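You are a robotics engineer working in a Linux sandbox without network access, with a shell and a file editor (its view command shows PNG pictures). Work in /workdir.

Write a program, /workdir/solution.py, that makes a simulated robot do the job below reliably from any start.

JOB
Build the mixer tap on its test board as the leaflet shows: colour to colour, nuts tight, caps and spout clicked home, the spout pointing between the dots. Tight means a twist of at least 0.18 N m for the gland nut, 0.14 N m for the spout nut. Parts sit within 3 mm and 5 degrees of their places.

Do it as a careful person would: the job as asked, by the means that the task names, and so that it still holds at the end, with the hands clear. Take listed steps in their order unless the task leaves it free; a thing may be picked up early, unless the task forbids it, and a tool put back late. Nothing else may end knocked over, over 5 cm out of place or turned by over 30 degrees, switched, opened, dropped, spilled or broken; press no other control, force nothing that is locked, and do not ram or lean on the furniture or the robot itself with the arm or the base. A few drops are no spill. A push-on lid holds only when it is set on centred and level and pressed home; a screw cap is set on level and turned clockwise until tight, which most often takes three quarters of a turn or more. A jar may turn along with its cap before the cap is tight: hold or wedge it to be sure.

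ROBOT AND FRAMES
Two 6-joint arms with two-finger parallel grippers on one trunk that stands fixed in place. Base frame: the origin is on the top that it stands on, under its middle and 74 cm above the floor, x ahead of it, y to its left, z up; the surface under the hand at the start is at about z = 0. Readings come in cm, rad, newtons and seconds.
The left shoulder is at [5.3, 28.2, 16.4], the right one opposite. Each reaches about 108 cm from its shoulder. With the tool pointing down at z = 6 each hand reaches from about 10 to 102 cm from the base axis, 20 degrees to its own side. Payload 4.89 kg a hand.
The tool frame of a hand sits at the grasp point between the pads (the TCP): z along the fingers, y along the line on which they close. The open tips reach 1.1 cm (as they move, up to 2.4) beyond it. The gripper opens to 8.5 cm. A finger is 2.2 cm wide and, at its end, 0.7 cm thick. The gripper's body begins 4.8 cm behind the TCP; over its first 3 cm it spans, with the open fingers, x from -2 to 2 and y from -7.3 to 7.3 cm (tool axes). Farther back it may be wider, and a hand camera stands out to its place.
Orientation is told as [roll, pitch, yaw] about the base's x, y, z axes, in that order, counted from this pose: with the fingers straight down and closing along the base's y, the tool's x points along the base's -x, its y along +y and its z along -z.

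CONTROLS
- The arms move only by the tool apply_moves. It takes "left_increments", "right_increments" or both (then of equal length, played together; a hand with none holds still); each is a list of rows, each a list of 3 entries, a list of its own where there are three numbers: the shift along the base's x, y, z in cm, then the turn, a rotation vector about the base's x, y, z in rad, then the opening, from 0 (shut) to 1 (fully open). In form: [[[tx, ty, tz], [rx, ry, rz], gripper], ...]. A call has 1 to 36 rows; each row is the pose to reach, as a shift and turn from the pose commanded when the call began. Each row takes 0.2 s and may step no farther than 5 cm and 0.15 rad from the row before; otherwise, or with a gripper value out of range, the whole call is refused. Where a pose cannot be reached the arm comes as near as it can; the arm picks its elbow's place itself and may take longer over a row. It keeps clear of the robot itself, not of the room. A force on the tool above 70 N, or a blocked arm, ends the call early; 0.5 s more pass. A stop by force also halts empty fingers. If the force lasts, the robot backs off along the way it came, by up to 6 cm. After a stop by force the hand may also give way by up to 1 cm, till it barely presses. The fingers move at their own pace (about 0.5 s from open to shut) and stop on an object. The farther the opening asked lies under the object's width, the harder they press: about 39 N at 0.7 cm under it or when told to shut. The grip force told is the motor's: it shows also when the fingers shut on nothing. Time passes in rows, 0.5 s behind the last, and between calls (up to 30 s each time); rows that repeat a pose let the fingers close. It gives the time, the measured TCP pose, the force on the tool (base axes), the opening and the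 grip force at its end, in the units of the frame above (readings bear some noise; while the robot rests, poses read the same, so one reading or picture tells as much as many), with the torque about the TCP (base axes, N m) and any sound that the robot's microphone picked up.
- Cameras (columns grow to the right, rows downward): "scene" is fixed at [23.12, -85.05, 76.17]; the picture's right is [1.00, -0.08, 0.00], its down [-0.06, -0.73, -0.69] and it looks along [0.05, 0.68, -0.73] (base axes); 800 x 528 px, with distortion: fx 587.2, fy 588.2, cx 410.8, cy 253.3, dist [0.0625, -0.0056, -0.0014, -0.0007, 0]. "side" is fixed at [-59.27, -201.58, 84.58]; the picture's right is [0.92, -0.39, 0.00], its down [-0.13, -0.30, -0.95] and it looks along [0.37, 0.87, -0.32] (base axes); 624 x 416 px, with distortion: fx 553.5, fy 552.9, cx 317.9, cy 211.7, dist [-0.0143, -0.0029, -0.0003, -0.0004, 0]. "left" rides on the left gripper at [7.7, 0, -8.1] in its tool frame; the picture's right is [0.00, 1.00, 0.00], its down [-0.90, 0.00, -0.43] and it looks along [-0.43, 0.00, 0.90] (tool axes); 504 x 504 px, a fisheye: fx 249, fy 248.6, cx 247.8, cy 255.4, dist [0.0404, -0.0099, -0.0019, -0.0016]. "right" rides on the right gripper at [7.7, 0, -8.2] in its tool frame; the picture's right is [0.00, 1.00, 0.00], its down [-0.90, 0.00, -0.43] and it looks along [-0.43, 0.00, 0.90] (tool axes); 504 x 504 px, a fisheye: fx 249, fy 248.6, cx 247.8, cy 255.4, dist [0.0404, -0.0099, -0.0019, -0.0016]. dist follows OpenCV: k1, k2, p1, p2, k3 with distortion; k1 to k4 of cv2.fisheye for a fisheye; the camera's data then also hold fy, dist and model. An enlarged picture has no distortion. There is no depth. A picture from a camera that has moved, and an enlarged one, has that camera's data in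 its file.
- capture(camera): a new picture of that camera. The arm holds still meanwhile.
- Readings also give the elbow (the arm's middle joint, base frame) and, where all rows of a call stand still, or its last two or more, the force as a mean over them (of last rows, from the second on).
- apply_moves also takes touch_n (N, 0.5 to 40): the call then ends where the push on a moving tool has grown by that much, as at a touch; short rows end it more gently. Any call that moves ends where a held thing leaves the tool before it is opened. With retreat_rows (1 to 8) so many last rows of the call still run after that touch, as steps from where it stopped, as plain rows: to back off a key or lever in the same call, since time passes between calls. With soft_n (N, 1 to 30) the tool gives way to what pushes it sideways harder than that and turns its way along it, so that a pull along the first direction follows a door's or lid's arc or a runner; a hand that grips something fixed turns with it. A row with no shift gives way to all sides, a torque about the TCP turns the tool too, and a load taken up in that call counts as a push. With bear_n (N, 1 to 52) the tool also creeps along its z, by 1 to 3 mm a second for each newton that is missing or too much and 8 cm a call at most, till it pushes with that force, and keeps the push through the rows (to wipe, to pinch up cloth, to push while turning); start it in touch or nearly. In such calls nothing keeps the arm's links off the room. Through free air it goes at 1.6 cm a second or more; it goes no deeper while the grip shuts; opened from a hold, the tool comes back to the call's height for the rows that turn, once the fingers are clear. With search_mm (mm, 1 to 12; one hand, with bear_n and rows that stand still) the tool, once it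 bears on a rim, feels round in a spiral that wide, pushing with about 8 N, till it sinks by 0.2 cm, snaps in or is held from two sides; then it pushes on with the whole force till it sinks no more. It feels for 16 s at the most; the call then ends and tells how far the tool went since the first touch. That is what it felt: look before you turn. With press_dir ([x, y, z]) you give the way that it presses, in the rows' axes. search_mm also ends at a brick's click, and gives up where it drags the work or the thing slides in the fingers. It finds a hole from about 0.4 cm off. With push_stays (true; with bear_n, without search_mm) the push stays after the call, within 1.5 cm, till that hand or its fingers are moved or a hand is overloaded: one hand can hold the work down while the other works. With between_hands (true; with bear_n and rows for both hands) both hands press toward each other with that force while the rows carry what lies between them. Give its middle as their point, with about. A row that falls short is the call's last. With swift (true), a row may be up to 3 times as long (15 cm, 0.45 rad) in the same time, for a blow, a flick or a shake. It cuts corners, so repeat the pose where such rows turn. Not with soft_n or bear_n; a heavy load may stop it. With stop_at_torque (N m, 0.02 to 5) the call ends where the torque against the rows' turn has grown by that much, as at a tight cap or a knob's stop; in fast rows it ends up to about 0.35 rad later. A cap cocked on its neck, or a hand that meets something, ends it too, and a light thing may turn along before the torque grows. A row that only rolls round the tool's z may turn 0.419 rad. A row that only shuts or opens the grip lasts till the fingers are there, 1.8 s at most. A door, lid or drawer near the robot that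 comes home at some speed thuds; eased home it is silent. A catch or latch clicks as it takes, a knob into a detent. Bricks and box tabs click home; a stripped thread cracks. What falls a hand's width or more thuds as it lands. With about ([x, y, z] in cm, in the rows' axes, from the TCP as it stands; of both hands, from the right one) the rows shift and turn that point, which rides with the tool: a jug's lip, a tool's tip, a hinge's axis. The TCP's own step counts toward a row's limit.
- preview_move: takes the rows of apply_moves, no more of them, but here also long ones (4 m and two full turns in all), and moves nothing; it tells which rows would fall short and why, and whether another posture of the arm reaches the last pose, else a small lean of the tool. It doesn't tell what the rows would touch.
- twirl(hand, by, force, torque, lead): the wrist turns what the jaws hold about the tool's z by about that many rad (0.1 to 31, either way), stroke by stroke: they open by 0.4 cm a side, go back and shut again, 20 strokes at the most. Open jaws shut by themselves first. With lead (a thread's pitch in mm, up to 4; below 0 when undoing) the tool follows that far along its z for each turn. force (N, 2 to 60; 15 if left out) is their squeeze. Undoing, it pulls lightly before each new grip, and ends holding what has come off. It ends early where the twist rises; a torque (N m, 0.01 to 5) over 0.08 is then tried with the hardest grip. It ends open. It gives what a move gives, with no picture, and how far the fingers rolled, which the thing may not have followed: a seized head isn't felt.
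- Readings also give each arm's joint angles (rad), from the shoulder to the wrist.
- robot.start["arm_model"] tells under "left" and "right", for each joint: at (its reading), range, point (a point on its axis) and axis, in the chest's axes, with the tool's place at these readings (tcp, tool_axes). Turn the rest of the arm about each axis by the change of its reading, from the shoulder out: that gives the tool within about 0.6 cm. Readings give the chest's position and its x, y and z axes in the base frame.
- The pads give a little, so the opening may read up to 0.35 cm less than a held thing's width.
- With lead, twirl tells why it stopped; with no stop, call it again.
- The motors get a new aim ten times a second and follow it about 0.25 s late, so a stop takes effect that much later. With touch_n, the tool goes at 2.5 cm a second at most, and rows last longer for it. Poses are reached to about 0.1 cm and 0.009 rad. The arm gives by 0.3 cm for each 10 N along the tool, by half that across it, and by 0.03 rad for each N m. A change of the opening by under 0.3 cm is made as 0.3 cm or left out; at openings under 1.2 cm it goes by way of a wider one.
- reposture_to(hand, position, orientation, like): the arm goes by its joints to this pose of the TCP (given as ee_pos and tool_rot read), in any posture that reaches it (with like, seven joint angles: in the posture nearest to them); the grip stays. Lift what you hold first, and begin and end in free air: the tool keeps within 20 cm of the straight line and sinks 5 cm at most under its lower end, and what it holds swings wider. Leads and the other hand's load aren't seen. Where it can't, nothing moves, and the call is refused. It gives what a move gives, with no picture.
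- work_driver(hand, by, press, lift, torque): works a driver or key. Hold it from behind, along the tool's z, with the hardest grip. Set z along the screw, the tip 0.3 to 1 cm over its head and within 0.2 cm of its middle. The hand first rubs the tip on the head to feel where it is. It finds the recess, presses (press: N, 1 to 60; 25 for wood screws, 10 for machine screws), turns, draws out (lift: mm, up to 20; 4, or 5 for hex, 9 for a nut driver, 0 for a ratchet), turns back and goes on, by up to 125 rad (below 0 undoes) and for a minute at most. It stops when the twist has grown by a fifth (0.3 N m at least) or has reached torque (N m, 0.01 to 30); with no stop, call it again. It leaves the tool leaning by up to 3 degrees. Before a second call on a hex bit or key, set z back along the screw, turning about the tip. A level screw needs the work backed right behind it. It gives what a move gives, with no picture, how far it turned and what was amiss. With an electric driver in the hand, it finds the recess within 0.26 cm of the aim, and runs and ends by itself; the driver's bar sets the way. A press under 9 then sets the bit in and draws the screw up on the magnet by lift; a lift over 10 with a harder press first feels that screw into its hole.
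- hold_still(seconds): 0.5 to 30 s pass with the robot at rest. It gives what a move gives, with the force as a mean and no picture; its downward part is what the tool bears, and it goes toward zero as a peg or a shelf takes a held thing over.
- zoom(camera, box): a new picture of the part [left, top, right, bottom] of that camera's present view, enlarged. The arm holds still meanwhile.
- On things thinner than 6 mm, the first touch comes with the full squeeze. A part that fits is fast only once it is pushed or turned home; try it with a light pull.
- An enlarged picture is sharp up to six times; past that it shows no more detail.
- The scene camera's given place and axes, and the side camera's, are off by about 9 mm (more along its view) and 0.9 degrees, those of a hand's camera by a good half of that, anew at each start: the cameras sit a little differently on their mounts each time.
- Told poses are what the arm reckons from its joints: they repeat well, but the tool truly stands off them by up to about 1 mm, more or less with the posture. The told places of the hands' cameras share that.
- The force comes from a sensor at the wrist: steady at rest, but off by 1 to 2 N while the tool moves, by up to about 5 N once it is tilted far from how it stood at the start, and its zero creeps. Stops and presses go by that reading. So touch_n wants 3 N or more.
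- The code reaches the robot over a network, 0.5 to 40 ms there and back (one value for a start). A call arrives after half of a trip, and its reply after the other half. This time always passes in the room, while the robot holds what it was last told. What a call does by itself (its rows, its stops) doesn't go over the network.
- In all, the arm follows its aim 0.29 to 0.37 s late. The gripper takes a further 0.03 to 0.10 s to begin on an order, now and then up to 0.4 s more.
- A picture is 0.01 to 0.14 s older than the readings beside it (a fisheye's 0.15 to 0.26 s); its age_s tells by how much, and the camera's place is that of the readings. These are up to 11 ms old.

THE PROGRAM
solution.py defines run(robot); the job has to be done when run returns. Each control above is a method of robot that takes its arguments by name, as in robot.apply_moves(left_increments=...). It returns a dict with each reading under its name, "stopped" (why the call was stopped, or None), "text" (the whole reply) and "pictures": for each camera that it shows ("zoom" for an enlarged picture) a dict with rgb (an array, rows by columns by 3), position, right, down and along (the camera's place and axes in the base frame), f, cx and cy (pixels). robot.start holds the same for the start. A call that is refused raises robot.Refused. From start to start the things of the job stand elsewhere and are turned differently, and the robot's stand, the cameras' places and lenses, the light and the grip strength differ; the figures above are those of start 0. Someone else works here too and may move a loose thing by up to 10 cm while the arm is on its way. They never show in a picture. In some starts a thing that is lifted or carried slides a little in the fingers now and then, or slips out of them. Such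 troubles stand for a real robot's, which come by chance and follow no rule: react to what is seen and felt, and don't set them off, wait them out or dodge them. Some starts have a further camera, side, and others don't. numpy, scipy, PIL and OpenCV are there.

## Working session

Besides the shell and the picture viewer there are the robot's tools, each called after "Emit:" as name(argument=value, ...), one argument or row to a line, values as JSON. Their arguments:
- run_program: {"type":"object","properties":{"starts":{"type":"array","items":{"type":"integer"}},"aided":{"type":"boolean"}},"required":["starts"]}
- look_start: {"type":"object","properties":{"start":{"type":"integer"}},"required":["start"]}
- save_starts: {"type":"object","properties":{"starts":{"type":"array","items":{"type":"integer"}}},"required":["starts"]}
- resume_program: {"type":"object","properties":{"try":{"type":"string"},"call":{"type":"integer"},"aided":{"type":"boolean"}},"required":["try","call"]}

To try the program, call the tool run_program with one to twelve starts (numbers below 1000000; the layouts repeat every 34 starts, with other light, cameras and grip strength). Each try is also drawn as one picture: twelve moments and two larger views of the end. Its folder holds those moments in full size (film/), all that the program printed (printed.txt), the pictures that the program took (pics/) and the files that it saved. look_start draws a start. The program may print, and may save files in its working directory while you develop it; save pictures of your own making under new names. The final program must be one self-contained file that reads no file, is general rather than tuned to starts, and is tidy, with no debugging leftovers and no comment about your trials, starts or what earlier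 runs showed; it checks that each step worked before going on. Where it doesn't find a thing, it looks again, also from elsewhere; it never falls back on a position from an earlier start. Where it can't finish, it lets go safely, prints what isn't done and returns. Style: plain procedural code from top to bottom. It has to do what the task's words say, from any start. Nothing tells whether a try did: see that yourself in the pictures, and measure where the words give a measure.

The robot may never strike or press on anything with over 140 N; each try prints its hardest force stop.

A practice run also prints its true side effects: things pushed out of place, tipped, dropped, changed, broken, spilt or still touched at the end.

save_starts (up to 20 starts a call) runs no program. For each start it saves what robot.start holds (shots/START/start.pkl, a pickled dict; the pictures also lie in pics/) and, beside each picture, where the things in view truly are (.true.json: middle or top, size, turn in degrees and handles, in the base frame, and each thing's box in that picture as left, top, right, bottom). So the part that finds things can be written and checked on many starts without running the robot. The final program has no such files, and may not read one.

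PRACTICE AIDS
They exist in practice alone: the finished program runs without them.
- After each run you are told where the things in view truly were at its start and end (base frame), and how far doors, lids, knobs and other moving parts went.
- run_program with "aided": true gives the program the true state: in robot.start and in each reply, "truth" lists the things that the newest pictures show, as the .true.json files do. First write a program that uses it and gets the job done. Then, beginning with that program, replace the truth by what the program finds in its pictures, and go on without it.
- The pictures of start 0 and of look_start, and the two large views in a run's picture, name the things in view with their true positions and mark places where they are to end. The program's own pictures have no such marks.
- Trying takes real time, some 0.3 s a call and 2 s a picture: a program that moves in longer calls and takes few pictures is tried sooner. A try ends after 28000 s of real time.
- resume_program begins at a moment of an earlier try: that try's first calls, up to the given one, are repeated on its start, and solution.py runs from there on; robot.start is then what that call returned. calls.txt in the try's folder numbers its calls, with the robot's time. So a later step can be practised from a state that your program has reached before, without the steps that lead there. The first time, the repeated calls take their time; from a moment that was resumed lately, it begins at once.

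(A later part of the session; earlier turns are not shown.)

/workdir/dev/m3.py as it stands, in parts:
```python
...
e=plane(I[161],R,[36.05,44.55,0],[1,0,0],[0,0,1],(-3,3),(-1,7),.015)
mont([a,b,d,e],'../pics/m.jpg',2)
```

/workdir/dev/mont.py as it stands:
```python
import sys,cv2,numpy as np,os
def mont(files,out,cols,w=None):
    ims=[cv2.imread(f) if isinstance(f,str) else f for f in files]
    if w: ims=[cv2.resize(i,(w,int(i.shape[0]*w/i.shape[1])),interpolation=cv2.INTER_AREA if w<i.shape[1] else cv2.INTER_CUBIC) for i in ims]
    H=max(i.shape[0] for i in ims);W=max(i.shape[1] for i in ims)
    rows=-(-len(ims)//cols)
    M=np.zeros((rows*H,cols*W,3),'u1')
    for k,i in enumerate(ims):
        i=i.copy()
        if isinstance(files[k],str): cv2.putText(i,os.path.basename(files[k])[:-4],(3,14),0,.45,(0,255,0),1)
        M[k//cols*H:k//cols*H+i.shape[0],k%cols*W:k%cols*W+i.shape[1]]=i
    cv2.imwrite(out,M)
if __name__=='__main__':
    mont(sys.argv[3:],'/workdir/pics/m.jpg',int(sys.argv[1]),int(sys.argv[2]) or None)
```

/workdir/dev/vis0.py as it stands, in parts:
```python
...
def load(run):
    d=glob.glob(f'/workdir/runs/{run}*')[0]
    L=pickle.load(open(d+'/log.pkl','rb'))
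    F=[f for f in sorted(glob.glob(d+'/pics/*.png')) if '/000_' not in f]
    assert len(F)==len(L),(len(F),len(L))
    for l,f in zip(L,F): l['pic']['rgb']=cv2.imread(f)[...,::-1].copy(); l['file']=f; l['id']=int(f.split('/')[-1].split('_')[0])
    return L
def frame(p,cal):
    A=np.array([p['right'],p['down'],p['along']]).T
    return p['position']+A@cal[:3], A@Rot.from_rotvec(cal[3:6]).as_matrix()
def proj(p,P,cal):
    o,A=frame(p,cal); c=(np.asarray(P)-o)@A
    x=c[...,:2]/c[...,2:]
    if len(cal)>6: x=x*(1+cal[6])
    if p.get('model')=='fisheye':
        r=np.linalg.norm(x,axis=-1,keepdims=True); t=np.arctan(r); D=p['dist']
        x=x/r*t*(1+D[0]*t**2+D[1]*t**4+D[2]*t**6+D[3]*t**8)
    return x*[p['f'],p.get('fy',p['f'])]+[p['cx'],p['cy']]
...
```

Emit:
run_program(
  starts=[0,2,4,6,7,10,12,26,27,28,32,33],
  aided=true,
)

```text
start 0: the program ran to its end; ended at 81 s after 54 calls; force stops 0; side effects: none; picture: runs/010_start0/film.png
truly, at the start (base frame, cm): mixer body middle [12.0, 17.5, 3.1], turned -33.0 degrees; wall rose middle [17.7, -0.1, 0.8], turned -94.0 degrees; union seal middle [14.7, -34.5, 0.4], turned 27.0 degrees; red cartridge middle [36.6, -35.4, 3.5], turned -131.0 degrees; valve cover middle [53.6, 35.4, 1.0], turned 21.0 degrees; cross lever middle [44.2, -16.9, 0.9], turned -37.0 degrees; wall rose middle [19.1, -14.7, 0.8], turned -113.0 degrees; union seal middle [27.1, -19.0, 0.4], turned 171.0 degrees; blue cartridge middle [20.5, -36.6, 3.5], turned 2.0 degrees; valve cover middle [49.2, 7.5, 1.0], turned -40.0 degrees; cross lever middle [49.6, -30.8, 0.9], turned 83.0 degrees; spout bush middle [40.4, -0.1, 1.6], turned -106.0 degrees; spout ring middle [37.0, -51.5, 0.4], turned 130.0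 degrees; gland nut middle [34.9, 14.5, 0.7], turned -84.0 degrees; red index cap middle [47.6, 26.2, 0.6], turned 12.0 degrees; gland nut middle [39.6, 32.3, 0.7], turned 68.0 degrees
truly, at the end (base frame, cm): mixer body middle [12.0, 17.5, 3.1], turned -33.0 degrees; wall rose middle [17.7, -0.1, 0.8], turned -94.0 degrees; red cartridge middle [36.6, -35.4, 3.5], turned -131.0 degrees; valve cover middle [53.6, 35.4, 1.0], turned 21.0 degrees; cross lever middle [44.2, -16.9, 0.9], turned -37.0 degrees; wall rose middle [19.1, -14.7, 0.8], turned -113.0 degrees; union seal middle [27.1, -19.0, 0.4], turned 171.0 degrees; blue cartridge middle [20.5, -36.6, 3.5], turned 2.0 degrees; valve cover middle [49.2, 7.5, 1.0], turned -40.0 degrees; cross lever middle [49.6, -30.8, 0.9], turned 83.0 degrees; spout bush middle [40.4, -0.1, 1.6], turned -106.0 degrees; spout ring middle [37.0, -51.5, 0.4], turned 130.0 degrees; gland nut middle [34.9, 14.5, 0.7], turned -84.0 degrees; red index cap middle [47.6, 26.2, 0.6], turned 12.0 degrees; gland nut middle [39.6, 32.3, 0.7], turned 68.0 degrees; blue index cap middle [31.0, 25.2, 0.6], turned -90.0 degrees

start 2: the program ran to its end; ended at 80 s after 54 calls; force stops 0; side effects: none; picture: runs/010_start2/film.png
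truly, at the start (base frame, cm): mixer body middle [16.3, 6.8, 3.1], turned -89.0 degrees; wall rose middle [45.3, -28.6, 0.8], turned -85.0 degrees; union seal middle [35.4, -14.8, 0.4], turned 106.0 degrees; red cartridge middle [18.4, -38.3, 3.5], turned 32.0 degrees; valve cover middle [49.6, 26.9, 1.0], turned -67.0 degrees; cross lever middle [40.3, -9.1, 0.9], turned -9.0 degrees; wall rose middle [5.6, -22.7, 0.8], turned -131.0 degrees; union seal middle [20.4, -47.1, 0.4], turned -148.0 degrees; blue cartridge middle [38.8, 11.7, 3.5], turned 171.0 degrees; valve cover middle [31.7, 54.0, 1.0], turned 160.0 degrees; cross lever middle [20.9, -18.8, 0.9], turned 65.0 degrees; spout bush middle [38.6, -32.1, 1.6], turned -75.0 degrees; spout ring middle [30.4, -29.6, 0.4], turned -158.0 degrees; gland nut middle [25.9, 18.4, 0.7], turned -76.0 degrees; red index cap middle [28.8, 30.5, 0.6], turned -116.0 degrees; gland nut middle [18.4, 24.1, 0.7], turned -96.0 degrees
truly, at the end (base frame, cm): mixer body middle [16.3, 6.8, 3.1], turned -89.0 degrees; wall rose middle [45.3, -28.6, 0.8], turned -85.0 degrees; union seal middle [35.4, -14.8, 0.4], turned 106.0 degrees; red cartridge middle [18.4, -38.3, 3.5], turned 32.0 degrees; valve cover middle [49.6, 26.9, 1.0], turned -67.0 degrees; cross lever middle [40.3, -9.1, 0.9], turned -9.0 degrees; union seal middle [20.4, -47.1, 0.4], turned -148.0 degrees; blue cartridge middle [38.8, 11.7, 3.5], turned 171.0 degrees; valve cover middle [31.7, 54.0, 1.0], turned 160.0 degrees; cross lever middle [20.9, -18.8, 0.9], turned 65.0 degrees; spout bush middle [38.6, -32.1, 1.6], turned -75.0 degrees; spout ring middle [30.4, -29.6, 0.4], turned -158.0 degrees; gland nut middle [25.9, 18.4, 0.7], turned -76.0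 degrees; red index cap middle [28.8, 30.5, 0.6], turned -116.0 degrees; gland nut middle [18.4, 24.1, 0.7], turned -96.0 degrees; blue index cap middle [40.6, 22.0, 0.6], turned -100.0 degrees

start 4: the program ran to its end; ended at 78 s after 54 calls; force stops 0; side effects: none; picture: runs/010_start4/film.png
truly, at the start (base frame, cm): mixer body middle [17.5, 27.5, 3.1], turned 55.0 degrees; wall rose middle [12.2, 2.7, 0.8], turned -2.0 degrees; union seal middle [33.0, -22.2, 0.4], turned 82.0 degrees; red cartridge middle [24.1, 10.6, 3.5], turned 176.0 degrees; valve cover middle [33.9, 51.4, 1.0], turned 169.0 degrees; cross lever middle [40.3, 12.2, 0.9], turned -91.0 degrees; wall rose middle [43.4, -10.0, 0.8], turned 155.0 degrees; union seal middle [33.1, -14.2, 0.4], turned 4.0 degrees; blue cartridge middle [38.3, -17.9, 3.5], turned 104.0 degrees; valve cover middle [61.1, 36.4, 1.0], turned 100.0 degrees; cross lever middle [20.8, -10.0, 0.9], turned -43.0 degrees; spout bush middle [58.7, -23.2, 1.6], turned 145.0 degrees; spout ring middle [17.2, -32.0, 0.4], turned 154.0 degrees; gland nut middle [43.9, 27.0, 0.7], turned -55.0 degrees; red index cap middle [36.1, 44.2, 0.6], turned -60.0 degrees; gland nut middle [34.0, 37.7, 0.7], turned -120.0 degrees
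truly, at the end (base frame, cm): mixer body middle [17.5, 27.5, 3.1], turned 55.0 degrees; wall rose middle [12.2, 2.7, 0.8], turned -2.0 degrees; union seal middle [33.0, -22.2, 0.4], turned 82.0 degrees; red cartridge middle [24.1, 10.6, 3.5], turned 176.0 degrees; valve cover middle [33.9, 51.4, 1.0], turned 169.0 degrees; cross lever middle [40.3, 12.2, 0.9], turned -91.0 degrees; wall rose middle [43.4, -10.0, 0.8], turned 155.0 degrees; union seal middle [33.1, -14.2, 0.4], turned 4.0 degrees; blue cartridge middle [38.3, -17.9, 3.5], turned 104.0 degrees; valve cover middle [61.1, 36.4, 1.0], turned 100.0 degrees; cross lever middle [20.8, -10.0, 0.9], turned -43.0 degrees; spout bush middle [58.7, -23.2, 1.6], turned 145.0 degrees; spout ring middle [17.2, -32.0, 0.4], turned 154.0 degrees; gland nut middle [43.9, 27.0, 0.7], turned -55.0 degrees; red index cap middle [36.1, 44.2, 0.6], turned -60.0 degrees; gland nut middle [34.0, 37.7, 0.7], turned -120.0 degrees

start 6: the program ran to its end; ended at 81 s after 54 calls; force stops 0; side effects: none; picture: runs/010_start6/film.png
truly, at the start (base frame, cm): mixer body middle [20.9, 26.6, 3.1], turned 70.0 degrees; wall rose middle [36.3, -21.6, 0.8], turned -161.0 degrees; union seal middle [45.8, -29.2, 0.4], turned 38.0 degrees; red cartridge middle [34.9, -38.4, 3.5], turned 156.0 degrees; valve cover middle [33.2, 47.6, 1.0], turned 160.0 degrees; cross lever middle [5.1, -20.7, 0.9], turned 101.0 degrees; wall rose middle [24.2, -23.5, 0.8], turned -129.0 degrees; union seal middle [44.1, -10.2, 0.4], turned -35.0 degrees; blue cartridge middle [22.2, -33.9, 3.5], turned -75.0 degrees; valve cover middle [38.9, 5.7, 1.0], turned -77.0 degrees; cross lever middle [46.7, -20.3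, 0.9], turned -106.0 degrees; spout bush middle [23.7, -4.5, 1.6], turned 1.0 degrees; spout ring middle [32.3, -32.5, 0.4], turned 23.0 degrees; gland nut middle [38.1, 27.0, 0.7], turned -118.0 degrees; red index cap middle [46.9, 36.5, 0.6], turned 136.0 degrees; gland nut middle [31.4, 38.4, 0.7], turned -121.0 degrees
truly, at the end (base frame, cm): mixer body middle [20.9, 26.6, 3.1], turned 70.0 degrees; wall rose middle [36.3, -21.6, 0.8], turned -161.0 degrees; union seal middle [45.8, -29.2, 0.4], turned 38.0 degrees; red cartridge middle [34.9, -38.4, 3.5], turned 156.0 degrees; valve cover middle [33.2, 47.6, 1.0], turned 160.0 degrees; cross lever middle [5.1, -20.7, 0.9], turned 101.0 degrees; wall rose middle [24.2, -23.5, 0.8], turned -129.0 degrees; union seal middle [44.1, -10.2, 0.4], turned -35.0 degrees; blue cartridge middle [22.2, -33.9, 3.5], turned -75.0 degrees; valve cover middle [38.9, 5.7, 1.0], turned -77.0 degrees; cross lever middle [46.7, -20.3, 0.9], turned -106.0 degrees; spout bush middle [23.7, -4.5, 1.6], turned 1.0 degrees; spout ring middle [32.3, -32.5, 0.4], turned 23.0 degrees; gland nut middle [38.1, 27.0, 0.7], turned -118.0 degrees; red index cap middle [46.9, 36.5, 0.6], turned 136.0 degrees; gland nut middle [31.4, 38.4, 0.7], turned -121.0 degrees

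start 7: the program ran to its end; ended at 82 s after 54 calls; force stops 0; side effects: none; picture: runs/010_start7/film.png
truly, at the start (base frame, cm): mixer body middle [52.5, 26.2, 3.1], turned -172.0 degrees; wall rose middle [20.4, -46.9, 0.8], turned 148.0 degrees; union seal middle [26.9, -26.9, 0.4], turned -70.0 degrees; red cartridge middle [44.9, -20.1, 3.5], turned 179.0 degrees; valve cover middle [23.2, 19.0, 1.0], turned 153.0 degrees; cross lever middle [37.6, 7.1, 0.9], turned -52.0 degrees; wall rose middle [54.1, -33.6, 0.8], turned 74.0 degrees; union seal middle [45.5, -26.9, 0.4], turned -43.0 degrees; blue cartridge middle [33.3, -25.5, 3.5], turned -1.0 degrees; valve cover middle [51.2, 47.2, 1.0], turned -94.0 degrees; cross lever middle [7.6, -20.7, 0.9], turned 42.0 degrees; spout bush middle [35.8, -56.7, 1.6], turned -110.0 degrees; spout ring middle [38.3, -21.9, 0.4], turned -176.0 degrees; gland nut middle [38.1, 16.8, 0.7], turned 100.0 degrees; red index cap middle [33.8, 24.0, 0.6], turned -126.0 degrees; gland nut middle [30.7, 14.5, 0.7], turned -74.0 degrees
truly, at the end (base frame, cm): mixer body middle [52.5, 26.2, 3.1], turned -172.0 degrees; wall rose middle [20.4, -46.9, 0.8], turned 148.0 degrees; union seal middle [26.9, -26.9, 0.4], turned -70.0 degrees; red cartridge middle [44.9, -20.1, 3.5], turned 179.0 degrees; valve cover middle [23.2, 19.0, 1.0], turned 153.0 degrees; cross lever middle [37.6, 7.1, 0.9], turned -52.0 degrees; wall rose middle [54.1, -33.6, 0.8], turned 74.0 degrees; union seal middle [45.5, -26.9, 0.4], turned -43.0 degrees; blue cartridge middle [33.3, -25.5, 3.5], turned -1.0 degrees; valve cover middle [51.2, 47.2, 1.0], turned -94.0 degrees; cross lever middle [7.6, -20.7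, 0.9], turned 42.0 degrees; spout bush middle [35.8, -56.7, 1.6], turned -110.0 degrees; spout ring middle [38.3, -21.9, 0.4], turned -176.0 degrees; gland nut middle [38.1, 16.8, 0.7], turned 100.0 degrees; red index cap middle [33.8, 24.0, 0.6], turned -126.0 degrees; gland nut middle [30.7, 14.5, 0.7], turned -74.0 degrees

start 10: the program ran to its end; ended at 80 s after 55 calls; force stops 0; side effects: none; picture: runs/010_start10/film.png
truly, at the start (base frame, cm): mixer body middle [8.8, 22.3, 3.1], turned -93.0 degrees; wall rose middle [10.2, 6.6, 0.8], turned -30.0 degrees; union seal middle [31.5, -18.8, 0.4], turned -32.0 degrees; red cartridge middle [36.8, -42.5, 3.5], turned 109.0 degrees; valve cover middle [19.9, 7.2, 1.0], turned -52.0 degrees; cross lever middle [13.5, -28.9, 0.9], turned 89.0 degrees; wall rose middle [43.4, -19.9, 0.8], turned -58.0 degrees; union seal middle [30.4, -27.1, 0.4], turned -32.0 degrees; blue cartridge middle [49.7, -33.4, 3.5], turned -131.0 degrees; valve cover middle [48.2, 31.1, 1.0], turned -42.0 degrees; cross lever middle [45.8, 3.6, 0.9], turned -139.0 degrees; spout bush middle [23.7, -2.4, 1.6], turned 79.0 degrees; spout ring middle [19.5, -9.5, 0.4], turned 108.0 degrees; gland nut middle [34.5, 25.3, 0.7], turned -80.0 degrees; red index cap middle [46.0, 21.8, 0.6], turned -82.0 degrees; gland nut middle [35.5, 35.3, 0.7], turned -85.0 degrees
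truly, at the end (base frame, cm): mixer body middle [8.8, 22.3, 3.1], turned -93.0 degrees; wall rose middle [10.2, 6.6, 0.8], turned -30.0 degrees; union seal middle [31.5, -18.8, 0.4], turned -32.0 degrees; red cartridge middle [36.8, -42.5, 3.5], turned 109.0 degrees; valve cover middle [19.9, 7.2, 1.0], turned -52.0 degrees; cross lever middle [13.5, -28.9, 0.9], turned 89.0 degrees; wall rose middle [43.4, -19.9, 0.8], turned -58.0 degrees; union seal middle [30.4, -27.1, 0.4], turned -32.0 degrees; blue cartridge middle [49.7, -33.4, 3.5], turned -131.0 degrees; valve cover middle [48.2, 31.1, 1.0], turned -42.0 degrees; cross lever middle [45.8, 3.6, 0.9], turned -139.0 degrees; spout bush middle [23.7, -2.4, 1.6], turned 79.0 degrees; spout ring middle [19.5, -9.5, 0.4], turned 108.0 degrees; gland nut middle [34.5, 25.3, 0.7], turned -80.0 degrees; red index cap middle [46.0, 21.8, 0.6], turned -82.0 degrees; gland nut middle [35.5, 35.3, 0.7], turned -85.0 degrees

start 12: the program ran to its end; ended at 80 s after 54 calls; force stops 0; side effects: none; picture: runs/010_start12/film.png
truly, at the start (base frame, cm): mixer body middle [18.4, 25.7, 3.1], turned -87.0 degrees; wall rose middle [36.4, -16.0, 0.8], turned 9.0 degrees; union seal middle [28.8, -13.4, 0.4], turned 58.0 degrees; red cartridge middle [41.8, -23.6, 3.5], turned 69.0 degrees; valve cover middle [26.6, 53.4, 1.0], turned 55.0 degrees; cross lever middle [28.4, -5.4, 0.9], turned 151.0 degrees; wall rose middle [10.0, -24.6, 0.8], turned 177.0 degrees; union seal middle [45.0, -2.6, 0.4], turned 82.0 degrees; blue cartridge middle [24.6, -33.4, 3.5], turned 154.0 degrees; valve cover middle [39.4, 24.9, 1.0], turned -78.0 degrees; cross lever middle [48.0, 21.1, 0.9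], turned 110.0 degrees; spout bush middle [46.6, -9.6, 1.6], turned 23.0 degrees; spout ring middle [16.0, 5.0, 0.4], turned -23.0 degrees; gland nut middle [29.1, 37.1, 0.7], turned -88.0 degrees; red index cap middle [43.3, 37.4, 0.6], turned -90.0 degrees; gland nut middle [37.1, 33.4, 0.7], turned -76.0 degrees
truly, at the end (base frame, cm): mixer body middle [18.4, 25.7, 3.1], turned -87.0 degrees; wall rose middle [36.4, -16.0, 0.8], turned 9.0 degrees; union seal middle [28.8, -13.4, 0.4], turned 58.0 degrees; red cartridge middle [41.8, -23.6, 3.5], turned 69.0 degrees; valve cover middle [26.6, 53.4, 1.0], turned 55.0 degrees; cross lever middle [28.4, -5.4, 0.9], turned 151.0 degrees; wall rose middle [10.0, -24.6, 0.8], turned 177.0 degrees; union seal middle [45.0, -2.6, 0.4], turned 82.0 degrees; blue cartridge middle [24.6, -33.4, 3.5], turned 154.0 degrees; valve cover middle [39.4, 24.9, 1.0], turned -78.0 degrees; cross lever middle [48.0, 21.1, 0.9], turned 110.0 degrees; spout bush middle [46.6, -9.6, 1.6], turned 23.0 degrees; spout ring middle [16.0, 5.0, 0.4], turned -23.0 degrees; gland nut middle [29.1, 37.1, 0.7], turned -88.0 degrees; red index cap middle [43.3, 37.4, 0.6], turned -90.0 degrees; gland nut middle [37.1, 33.4, 0.7], turned -76.0 degrees

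start 26: the program ran to its end; ended at 67 s after 52 calls; force stops 0; side effects: tap spout is still touched; picture: runs/010_start26/film.png
truly, at the start (base frame, cm): mixer body middle [38.2, 6.5, 3.1], turned -95.0 degrees; wall rose middle [6.6, -13.9, 0.8], turned 171.0 degrees; union seal middle [30.0, -41.6, 0.4], turned -112.0 degrees; red cartridge middle [11.3, -24.4, 3.5], turned -55.0 degrees; valve cover middle [29.7, 0.8, 1.0], turned 31.0 degrees; cross lever middle [21.8, -57.8, 0.9], turned 18.0 degrees; wall rose middle [22.0, -46.9, 0.8], turned -83.0 degrees; union seal middle [35.9, -36.1, 0.4], turned -21.0 degrees; blue cartridge middle [36.9, -46.9, 3.5], turned -165.0 degrees; valve cover middle [37.2, -14.3, 1.0], turned 22.0 degrees; cross lever middle [10.6, -30.9, 0.9], turned -2.0 degrees; spout bush middle [22.0, -32.2, 1.6], turned -22.0 degrees; spout ring middle [40.0, -24.3, 0.4], turned 84.0 degrees; gland nut middle [12.3, 12.9, 0.7], turned -109.0 degrees; red index cap middle [31.3, 16.1, 0.6], turned -93.0 degrees; gland nut middle [26.3, 14.4, 0.7], turned -82.0 degrees
truly, at the end (base frame, cm): mixer body middle [38.2, 6.5, 3.1], turned -95.0 degrees; wall rose middle [6.6, -13.9, 0.8], turned 171.0 degrees; union seal middle [30.0, -41.6, 0.4], turned -112.0 degrees; red cartridge middle [11.3, -24.4, 3.5], turned -55.0 degrees; valve cover middle [29.7, 0.8, 1.0], turned 31.0 degrees; cross lever middle [21.8, -57.8, 0.9], turned 18.0 degrees; wall rose middle [22.0, -46.9, 0.8], turned -83.0 degrees; union seal middle [35.9, -36.1, 0.4], turned -21.0 degrees; blue cartridge middle [36.9, -46.9, 3.5], turned -165.0 degrees; valve cover middle [37.2, -14.3, 1.0], turned 22.0 degrees; cross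 lever middle [10.6, -30.9, 0.9], turned -2.0 degrees; spout bush middle [22.0, -32.2, 1.6], turned -22.0 degrees; spout ring middle [40.0, -24.3, 0.4], turned 84.0 degrees; gland nut middle [12.3, 12.9, 0.7], turned -109.0 degrees; red index cap middle [31.3, 16.1, 0.6], turned -93.0 degrees; gland nut middle [26.3, 14.4, 0.7], turned -82.0 degrees
left TROUBLE [ 6.74300929 86.71554071 36.36734694] [40.35 72.29 36.92] stopped in row 8 (left hand): the arm was blocked (upper arm on something outside); the commanded pose is now the measured one {}
right TROUBLE [22. 18. 38.] [22.29 17.88 38.01] None {'right hand out of reach, approached as far as the arm can': 'row 13 (row 13: the arm would meet the other arm; short by 0.3 cm and 0.0 rad)'}
left TROUBLE [28. 68. 38.] [39.13 72.04 37.01] stopped in row 3 (left hand): the arm was blocked (upper arm on something outside); the commanded pose is now the measured one {}
left TROUBLE [17.52579076 84.46358613 36.46153846] [38.92 71.13 36.84] stopped in row 13 (left hand): the arm was blocked (upper arm on something outside); the commanded pose is now the measured one {}

start 27: the program ran to its end; ended at 81 s after 54 calls; force stops 0; side effects: none; picture: runs/010_start27/film.png
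truly, at the start (base frame, cm): mixer body middle [29.4, 59.8, 3.1], turned -99.0 degrees; wall rose middle [22.6, 18.3, 0.8], turned 66.0 degrees; union seal middle [32.6, -9.4, 0.4], turned -22.0 degrees; red cartridge middle [39.3, 13.5, 3.5], turned -151.0 degrees; valve cover middle [22.4, 43.9, 1.0], turned 154.0 degrees; cross lever middle [59.6, -23.3, 0.9], turned 54.0 degrees; wall rose middle [14.4, -13.1, 0.8], turned -70.0 degrees; union seal middle [38.6, -5.9, 0.4], turned -109.0 degrees; blue cartridge middle [15.8, -30.9, 3.5], turned 155.0 degrees; valve cover middle [48.6, 28.7, 1.0], turned 120.0 degrees; cross lever middle [51.0, -3.7, 0.9], turned 96.0 degrees; spout bush middle [15.3, 7.8, 1.6], turned 124.0 degrees; spout ring middle [38.1, 0.5, 0.4], turned -70.0 degrees; gland nut middle [41.7, 23.6, 0.7], turned -96.0 degrees; red index cap middle [36.2, 35.0, 0.6], turned -125.0 degrees; gland nut middle [29.6, 41.7, 0.7], turned -103.0 degrees
truly, at the end (base frame, cm): mixer body middle [29.4, 59.8, 3.1], turned -99.0 degrees; wall rose middle [22.6, 18.3, 0.8], turned 66.0 degrees; union seal middle [32.6, -9.4, 0.4], turned -22.0 degrees; red cartridge middle [39.3, 13.5, 3.5], turned -151.0 degrees; valve cover middle [22.4, 43.9, 1.0], turned 154.0 degrees; cross lever middle [59.6, -23.3, 0.9], turned 54.0 degrees; wall rose middle [14.4, -13.1, 0.8], turned -70.0 degrees; union seal middle [38.6, -5.9, 0.4], turned -109.0 degrees; blue cartridge middle [15.8, -30.9, 3.5], turned 155.0 degrees; valve cover middle [48.6, 28.7, 1.0], turned 120.0 degrees; cross lever middle [51.0, -3.7, 0.9], turned 96.0 degrees; spout bush middle [15.3, 7.8, 1.6], turned 124.0 degrees; spout ring middle [38.1, 0.5, 0.4], turned -70.0 degrees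; gland nut middle [41.7, 23.6, 0.7], turned -96.0 degrees; red index cap middle [36.2, 35.0, 0.6], turned -125.0 degrees; gland nut middle [29.6, 41.7, 0.7], turned -103.0 degrees

start 28: the program ran to its end; ended at 78 s after 54 calls; force stops 0; side effects: none; picture: runs/010_start28/film.png
truly, at the start (base frame, cm): mixer body middle [7.0, 15.4, 3.1], turned -117.0 degrees; wall rose middle [37.2, -38.8, 0.8], turned -144.0 degrees; union seal middle [30.1, -38.6, 0.4], turned -1.0 degrees; red cartridge middle [27.6, -31.1, 3.5], turned 175.0 degrees; valve cover middle [30.8, 24.6, 1.0], turned -167.0 degrees; cross lever middle [60.4, -16.6, 0.9], turned 9.0 degrees; wall rose middle [12.2, 0.4, 0.8], turned 44.0 degrees; union seal middle [10.9, -16.6, 0.4], turned 26.0 degrees; blue cartridge middle [37.8, 6.0, 3.5], turned -78.0 degrees; valve cover middle [21.1, 12.5, 1.0], turned 70.0 degrees; cross lever middle [28.7, -14.3, 0.9], turned -27.0 degrees; spout bush middle [29.8, -21.2, 1.6], turned 79.0 degrees; spout ring middle [42.5, -19.6, 0.4], turned -117.0 degrees; gland nut middle [23.0, 24.7, 0.7], turned -110.0 degrees; red index cap middle [41.6, 18.0, 0.6], turned 31.0 degrees; gland nut middle [27.6, 31.7, 0.7], turned 84.0 degrees
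truly, at the end (base frame, cm): mixer body middle [7.0, 15.4, 3.1], turned -117.0 degrees; wall rose middle [37.2, -38.8, 0.8], turned -144.0 degrees; union seal middle [30.1, -38.6, 0.4], turned -1.0 degrees; red cartridge middle [27.6, -31.1, 3.5], turned 175.0 degrees; valve cover middle [30.8, 24.6, 1.0], turned -167.0 degrees; cross lever middle [60.4, -16.6, 0.9], turned 9.0 degrees; wall rose middle [12.2, 0.4, 0.8], turned 44.0 degrees; union seal middle [10.9, -16.6, 0.4], turned 26.0 degrees; blue cartridge middle [37.8, 6.0, 3.5], turned -78.0 degrees; valve cover middle [21.1, 12.5, 1.0], turned 70.0 degrees; cross lever middle [28.7, -14.3, 0.9], turned -27.0 degrees; spout bush middle [29.8, -21.2, 1.6], turned 79.0 degrees; spout ring middle [42.5, -19.6, 0.4], turned -117.0 degrees; gland nut middle [23.0, 24.7, 0.7], turned -110.0 degrees; red index cap middle [41.6, 18.0, 0.6], turned 31.0 degrees; gland nut middle [27.6, 31.7, 0.7], turned 84.0 degrees

start 32: the program ran to its end; ended at 83 s after 55 calls; force stops 0; side effects: none; picture: runs/010_start32/film.png
truly, at the start (base frame, cm): mixer body middle [41.6, 6.3, 3.1], turned -84.0 degrees; wall rose middle [51.4, -40.3, 0.8], turned 43.0 degrees; union seal middle [15.8, -28.2, 0.4], turned 107.0 degrees; red cartridge middle [40.7, -12.3, 3.5], turned -127.0 degrees; valve cover middle [36.0, 56.4, 1.0], turned -22.0 degrees; cross lever middle [22.2, 12.1, 0.9], turned -111.0 degrees; wall rose middle [5.1, -23.3, 0.8], turned 97.0 degrees; union seal middle [29.1, -37.5, 0.4], turned -80.0 degrees; blue cartridge middle [49.6, -6.7, 3.5], turned -66.0 degrees; valve cover middle [45.4, 34.1, 1.0], turned 92.0 degrees; cross lever middle [40.4, -29.3, 0.9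], turned -46.0 degrees; spout bush middle [29.0, -24.4, 1.6], turned -43.0 degrees; spout ring middle [26.4, -44.4, 0.4], turned -89.0 degrees; gland nut middle [27.8, 22.1, 0.7], turned -116.0 degrees; red index cap middle [48.5, 24.4, 0.6], turned -15.0 degrees; gland nut middle [33.3, 31.1, 0.7], turned -117.0 degrees
truly, at the end (base frame, cm): mixer body middle [41.6, 6.3, 3.1], turned -84.0 degrees; wall rose middle [51.4, -40.3, 0.8], turned 43.0 degrees; union seal middle [15.8, -28.2, 0.4], turned 107.0 degrees; red cartridge middle [40.7, -12.3, 3.5], turned -127.0 degrees; valve cover middle [36.0, 56.4, 1.0], turned -22.0 degrees; cross lever middle [22.2, 12.1, 0.9], turned -111.0 degrees; wall rose middle [5.1, -23.3, 0.8], turned 97.0 degrees; union seal middle [29.1, -37.5, 0.4], turned -80.0 degrees; blue cartridge middle [49.6, -6.7, 3.5], turned -66.0 degrees; valve cover middle [45.4, 34.1, 1.0], turned 92.0 degrees; cross lever middle [40.4, -29.3, 0.9], turned -46.0 degrees; spout bush middle [29.0, -24.4, 1.6], turned -43.0 degrees; spout ring middle [26.4, -44.4, 0.4], turned -89.0 degrees; gland nut middle [27.8, 22.1, 0.7], turned -116.0 degrees; red index cap middle [48.5, 24.4, 0.6], turned -15.0 degrees; gland nut middle [33.3, 31.1, 0.7], turned -117.0 degrees

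start 33: the program ran to its end; ended at 81 s after 54 calls; force stops 0; side effects: none; picture: runs/010_start33/film.png
truly, at the start (base frame, cm): mixer body middle [11.1, 23.0, 3.1], turned -93.0 degrees; wall rose middle [54.7, -27.8, 0.8], turned 41.0 degrees; union seal middle [45.5, -16.2, 0.4], turned -155.0 degrees; red cartridge middle [17.7, -30.8, 3.5], turned -44.0 degrees; valve cover middle [42.2, 14.2, 1.0], turned -48.0 degrees; cross lever middle [41.9, -7.0, 0.9], turned 115.0 degrees; wall rose middle [38.5, -27.8, 0.8], turned 167.0 degrees; union seal middle [35.2, -39.0, 0.4], turned -82.0 degrees; blue cartridge middle [23.4, 9.5, 3.5], turned -95.0 degrees; valve cover middle [37.6, 36.2, 1.0], turned -109.0 degrees; cross lever middle [24.2, -15.2, 0.9], turned -32.0 degrees; spout bush middle [41.7, 7.7, 1.6], turned 75.0 degrees; spout ring middle [38.8, 1.5, 0.4], turned -22.0 degrees; gland nut middle [23.9, 27.2, 0.7], turned -62.0 degrees; red index cap middle [33.4, 28.5, 0.6], turned -91.0 degrees; gland nut middle [46.8, 26.5, 0.7], turned -77.0 degrees
truly, at the end (base frame, cm): mixer body middle [11.1, 23.0, 3.1], turned -93.0 degrees; wall rose middle [54.7, -27.8, 0.8], turned 41.0 degrees; union seal middle [45.5, -16.2, 0.4], turned -155.0 degrees; red cartridge middle [17.7, -30.8, 3.5], turned -44.0 degrees; valve cover middle [42.2, 14.2, 1.0], turned -48.0 degrees; cross lever middle [41.9, -7.0, 0.9], turned 115.0 degrees; wall rose middle [38.5, -27.8, 0.8], turned 167.0 degrees; union seal middle [35.2, -39.0, 0.4], turned -82.0 degrees; blue cartridge middle [23.4, 9.5, 3.5], turned -95.0 degrees; valve cover middle [37.6, 36.2, 1.0], turned -109.0 degrees; cross lever middle [24.2, -15.2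, 0.9], turned -32.0 degrees; spout bush middle [41.7, 7.7, 1.6], turned 75.0 degrees; spout ring middle [38.8, 1.5, 0.4], turned -22.0 degrees; gland nut middle [23.9, 27.2, 0.7], turned -62.0 degrees; red index cap middle [33.4, 28.5, 0.6], turned -91.0 degrees; gland nut middle [46.8, 26.5, 0.7], turned -77.0 degrees
```

```bash
cd /workdir/dev && cat > mos.py <<'E'
from vis0 import *
from mont import mont
ims=[]
for d in sorted(glob.glob('/workdir/runs/009*')+glob.glob('/workdir/runs/010*')):
    L=load(d.split('/')[-1]+'/')
    res=.25
    X,Y=np.meshgrid(np.arange(75,-20,-res),np.arange(88,-88,-res),indexing='ij')
    best=np.full(X.shape,1e9); M=np.zeros(X.shape+(3,),'u1')
    for l in L:
        p=l['pic']; P=np.stack([X,Y,0*X+.5],-1); uv=proj(p,P,np.zeros(6)).astype('f4')
        ok=(uv>0).all(-1)&(uv<503).all(-1)&((P-p['position'])@p['along']>0)
        dist=np.hypot(X-p['position'][0],Y-p['position'][1])
        m=ok&(dist<best); best[m]=dist[m]; M[m]=cv2.remap(cv2.blur(p['rgb'],(3,3)),uv[...,0],uv[...,1],1)[m]
    M=M[...,::-1].copy(); cv2.putText(M,d[-7:],(5,20),0,.6,(0,255,0),2); ims.append(M)
mont(ims,'../pics/m.jpg',3)
E
sed -i "s#glob.glob(f'/workdir/runs/{run}\*')\[0\]#(f'/workdir/runs/{run}' if run.endswith('/') else glob.glob(f'/workdir/runs/{run}*')[0])#" vis0.py; python mos.py
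```

```text
(no output)
```

View /workdir/pics/m.jpg

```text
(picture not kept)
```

```bash
cd /workdir && ls && ls dev runs | head -80 && cat dev/sv.py
```

```text
dev
pics
runs
shots
solution.py
start0
dev:
base0.py
cal0.py
cal5.pkl
layouts.py
m2.py
m3.py
meas.py
mont.py
mos.py
sv.py
vis0.py

runs:
003_start30
004_start0
005_start0
006_start0
008_start30
009_start1
009_start30
010_start0
010_start10
010_start12
010_start2
010_start26
010_start27
010_start28
010_start32
010_start33
010_start4
010_start6
010_start7
import pickle
import cv2
import numpy as np
from scipy.spatial.transform import Rotation
S={}
LOG=[]
SIDE={'left':1,'right':-1}
UP=np.array([0,0,1.])
DOWN=np.diag([-1.,1,-1])
def turn(v): return Rotation.from_rotvec(v).as_matrix()
def rotvec(R): return Rotation.from_matrix(R).as_rotvec()
def wrap(a): return (a+np.pi)%(2*np.pi)-np.pi
def tool_axes(yaw,lean=0,roll=0): return turn([0,0,yaw])@turn([0,lean,0])@turn([roll,0,0])@DOWN
def act(name,**k):
    r=getattr(S['robot'],name)(**k)
    if 'left_ee_pos' in r: S['r']=r
    return r
def told(h): return np.array(S['r'][h+'_ee_pos']),Rotation.from_euler('xyz',S['r'][h+'_tool_rot']).as_matrix()@DOWN
def base(h): return np.array([6,42*SIDE[h],16.4])
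def rows(h,poses,g):
    p0,R0=S['aim'][h]
    return [[(p-p0).tolist(),rotvec(R@R0.T).tolist(),g] for p,R in poses]
def follow(h,poses,g=0):
    poses=poses+poses[-1:]*2
    for i in range(0,len(poses),20):
        part=poses[i:i+20]
        r=act('apply_moves',**{h+'_increments':rows(h,part,g)})
        S['aim'][h]=part[-1]
        ex={k:v for k,v in r.items() if 'reach' in k or 'short' in k}
        if r['stopped'] or ex or np.linalg.norm(told(h)[0]-part[-1][0])>.3:
            print(h,'TROUBLE',part[-1][0],told(h)[0],r['stopped'],ex); S['aim'][h]=told(h); return False
    return True
def polar(h,p):
    d=p-base(h); r=np.hypot(d[0],d[1])
    return np.array([r,wrap(np.arctan2(d[1],d[0])+SIDE[h]*np.arcsin(min(1,13.4/r))),p[2]])
def unpolar(h,c):
    a=c[1]-SIDE[h]*np.arcsin(min(1,13.4/c[0]))
    return np.array([base(h)[0]+c[0]*np.cos(a),base(h)[1]+c[0]*np.sin(a),c[2]])
def swing(h,p,rel=0):
    p0,R0=S['aim'][h]; a,b=polar(h,p0),polar(h,np.array(p,float))
    r0=wrap(np.arctan2(-R0[1,0],-R0[0,0])-a[1])
    n=int(max(np.linalg.norm((b-a)*[1,max(a[0],b[0])*1.3,1])/3.8,abs(b[1]+rel-a[1]-r0)/.13))+1
    P=[(unpolar(h,a+(b-a)*t),tool_axes(a[1]+r0+(b[1]+rel-a[1]-r0)*t)) for t in np.arange(1,n+1)/n]
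    if max(q[0][0] for q in P)>max(54,p0[0]+.5):
        if a[0]>45: swing(h,unpolar(h,[44,a[1]+SIDE[h]*(np.arcsin(13.4/44)-np.arcsin(13.4/a[0])),38]))
        else: swing(h,unpolar(h,[44,b[1],38]))
        return swing(h,p,rel)
    return follow(h,P)
def shot(h,P,half,tag):
    p,R=S['aim'][h]; c0,A0=S['mount'][h]; L=S['lens'][h]
    c=(np.array(P)+half*np.array([[1,0,0],[-1,0,0],[0,1,0],[0,-1,0]])@R.T-p-R@c0)@(R@A0)
    rr=np.hypot(c[:,0],c[:,1]); th=np.arctan2(rr,c[:,2]); td=th*(1+L['dist'][0]*th**2+L['dist'][1]*th**4)
    uv=c[:,:2]*(td/rr)[:,None]*L['f']+[L['cx'],L['cy']]
    box=np.clip(np.r_[uv.min(0),uv.max(0)],0,504).round().astype(int).tolist()
    q=act('zoom',camera=h,box=box)['pictures']['zoom']
    LOG.append(dict(hand=h,tag=tag,aim=S['aim'][h],at=P,pic={k:v for k,v in q.items() if k!='rgb'},r={k:v for k,v in S['r'].items() if k not in('pictures',)}))
    return q
def park(h): swing(h,unpolar(h,[44,SIDE[h]*2.4,36]))
def run(robot):
    S.update(robot=robot,r=robot.start,aim={},mount={},lens={})
    for h in SIDE:
        S['aim'][h]=p,R=told(h); q=robot.start['pictures'][h]
        S['mount'][h]=(R.T@(q['position']-p),R.T@np.array([q['right'],q['down'],q['along']]).T); S['lens'][h]=q
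    for h in SIDE:
        p=S['aim'][h][0]; swing(h,[p[0],p[1],38],wrap(-polar(h,p)[1]))
    park('left')
    for h in('right','left'):
        s=SIDE[h]
        for x,y in [(28,68*s),(50,36*s),(46,4*s),(22,-18*s)]:
            swing(h,[x,y,38])
            p,R=S['aim'][h]; o=p+R@S['mount'][h][0]; o[2]=1
            for dx in(-11,11):
                for dy in(-12,12):
                    shot(h,o+R@[dx,dy,0],14,'survey')
        park(h)
    pickle.dump(LOG,open('log.pkl','wb'))
```

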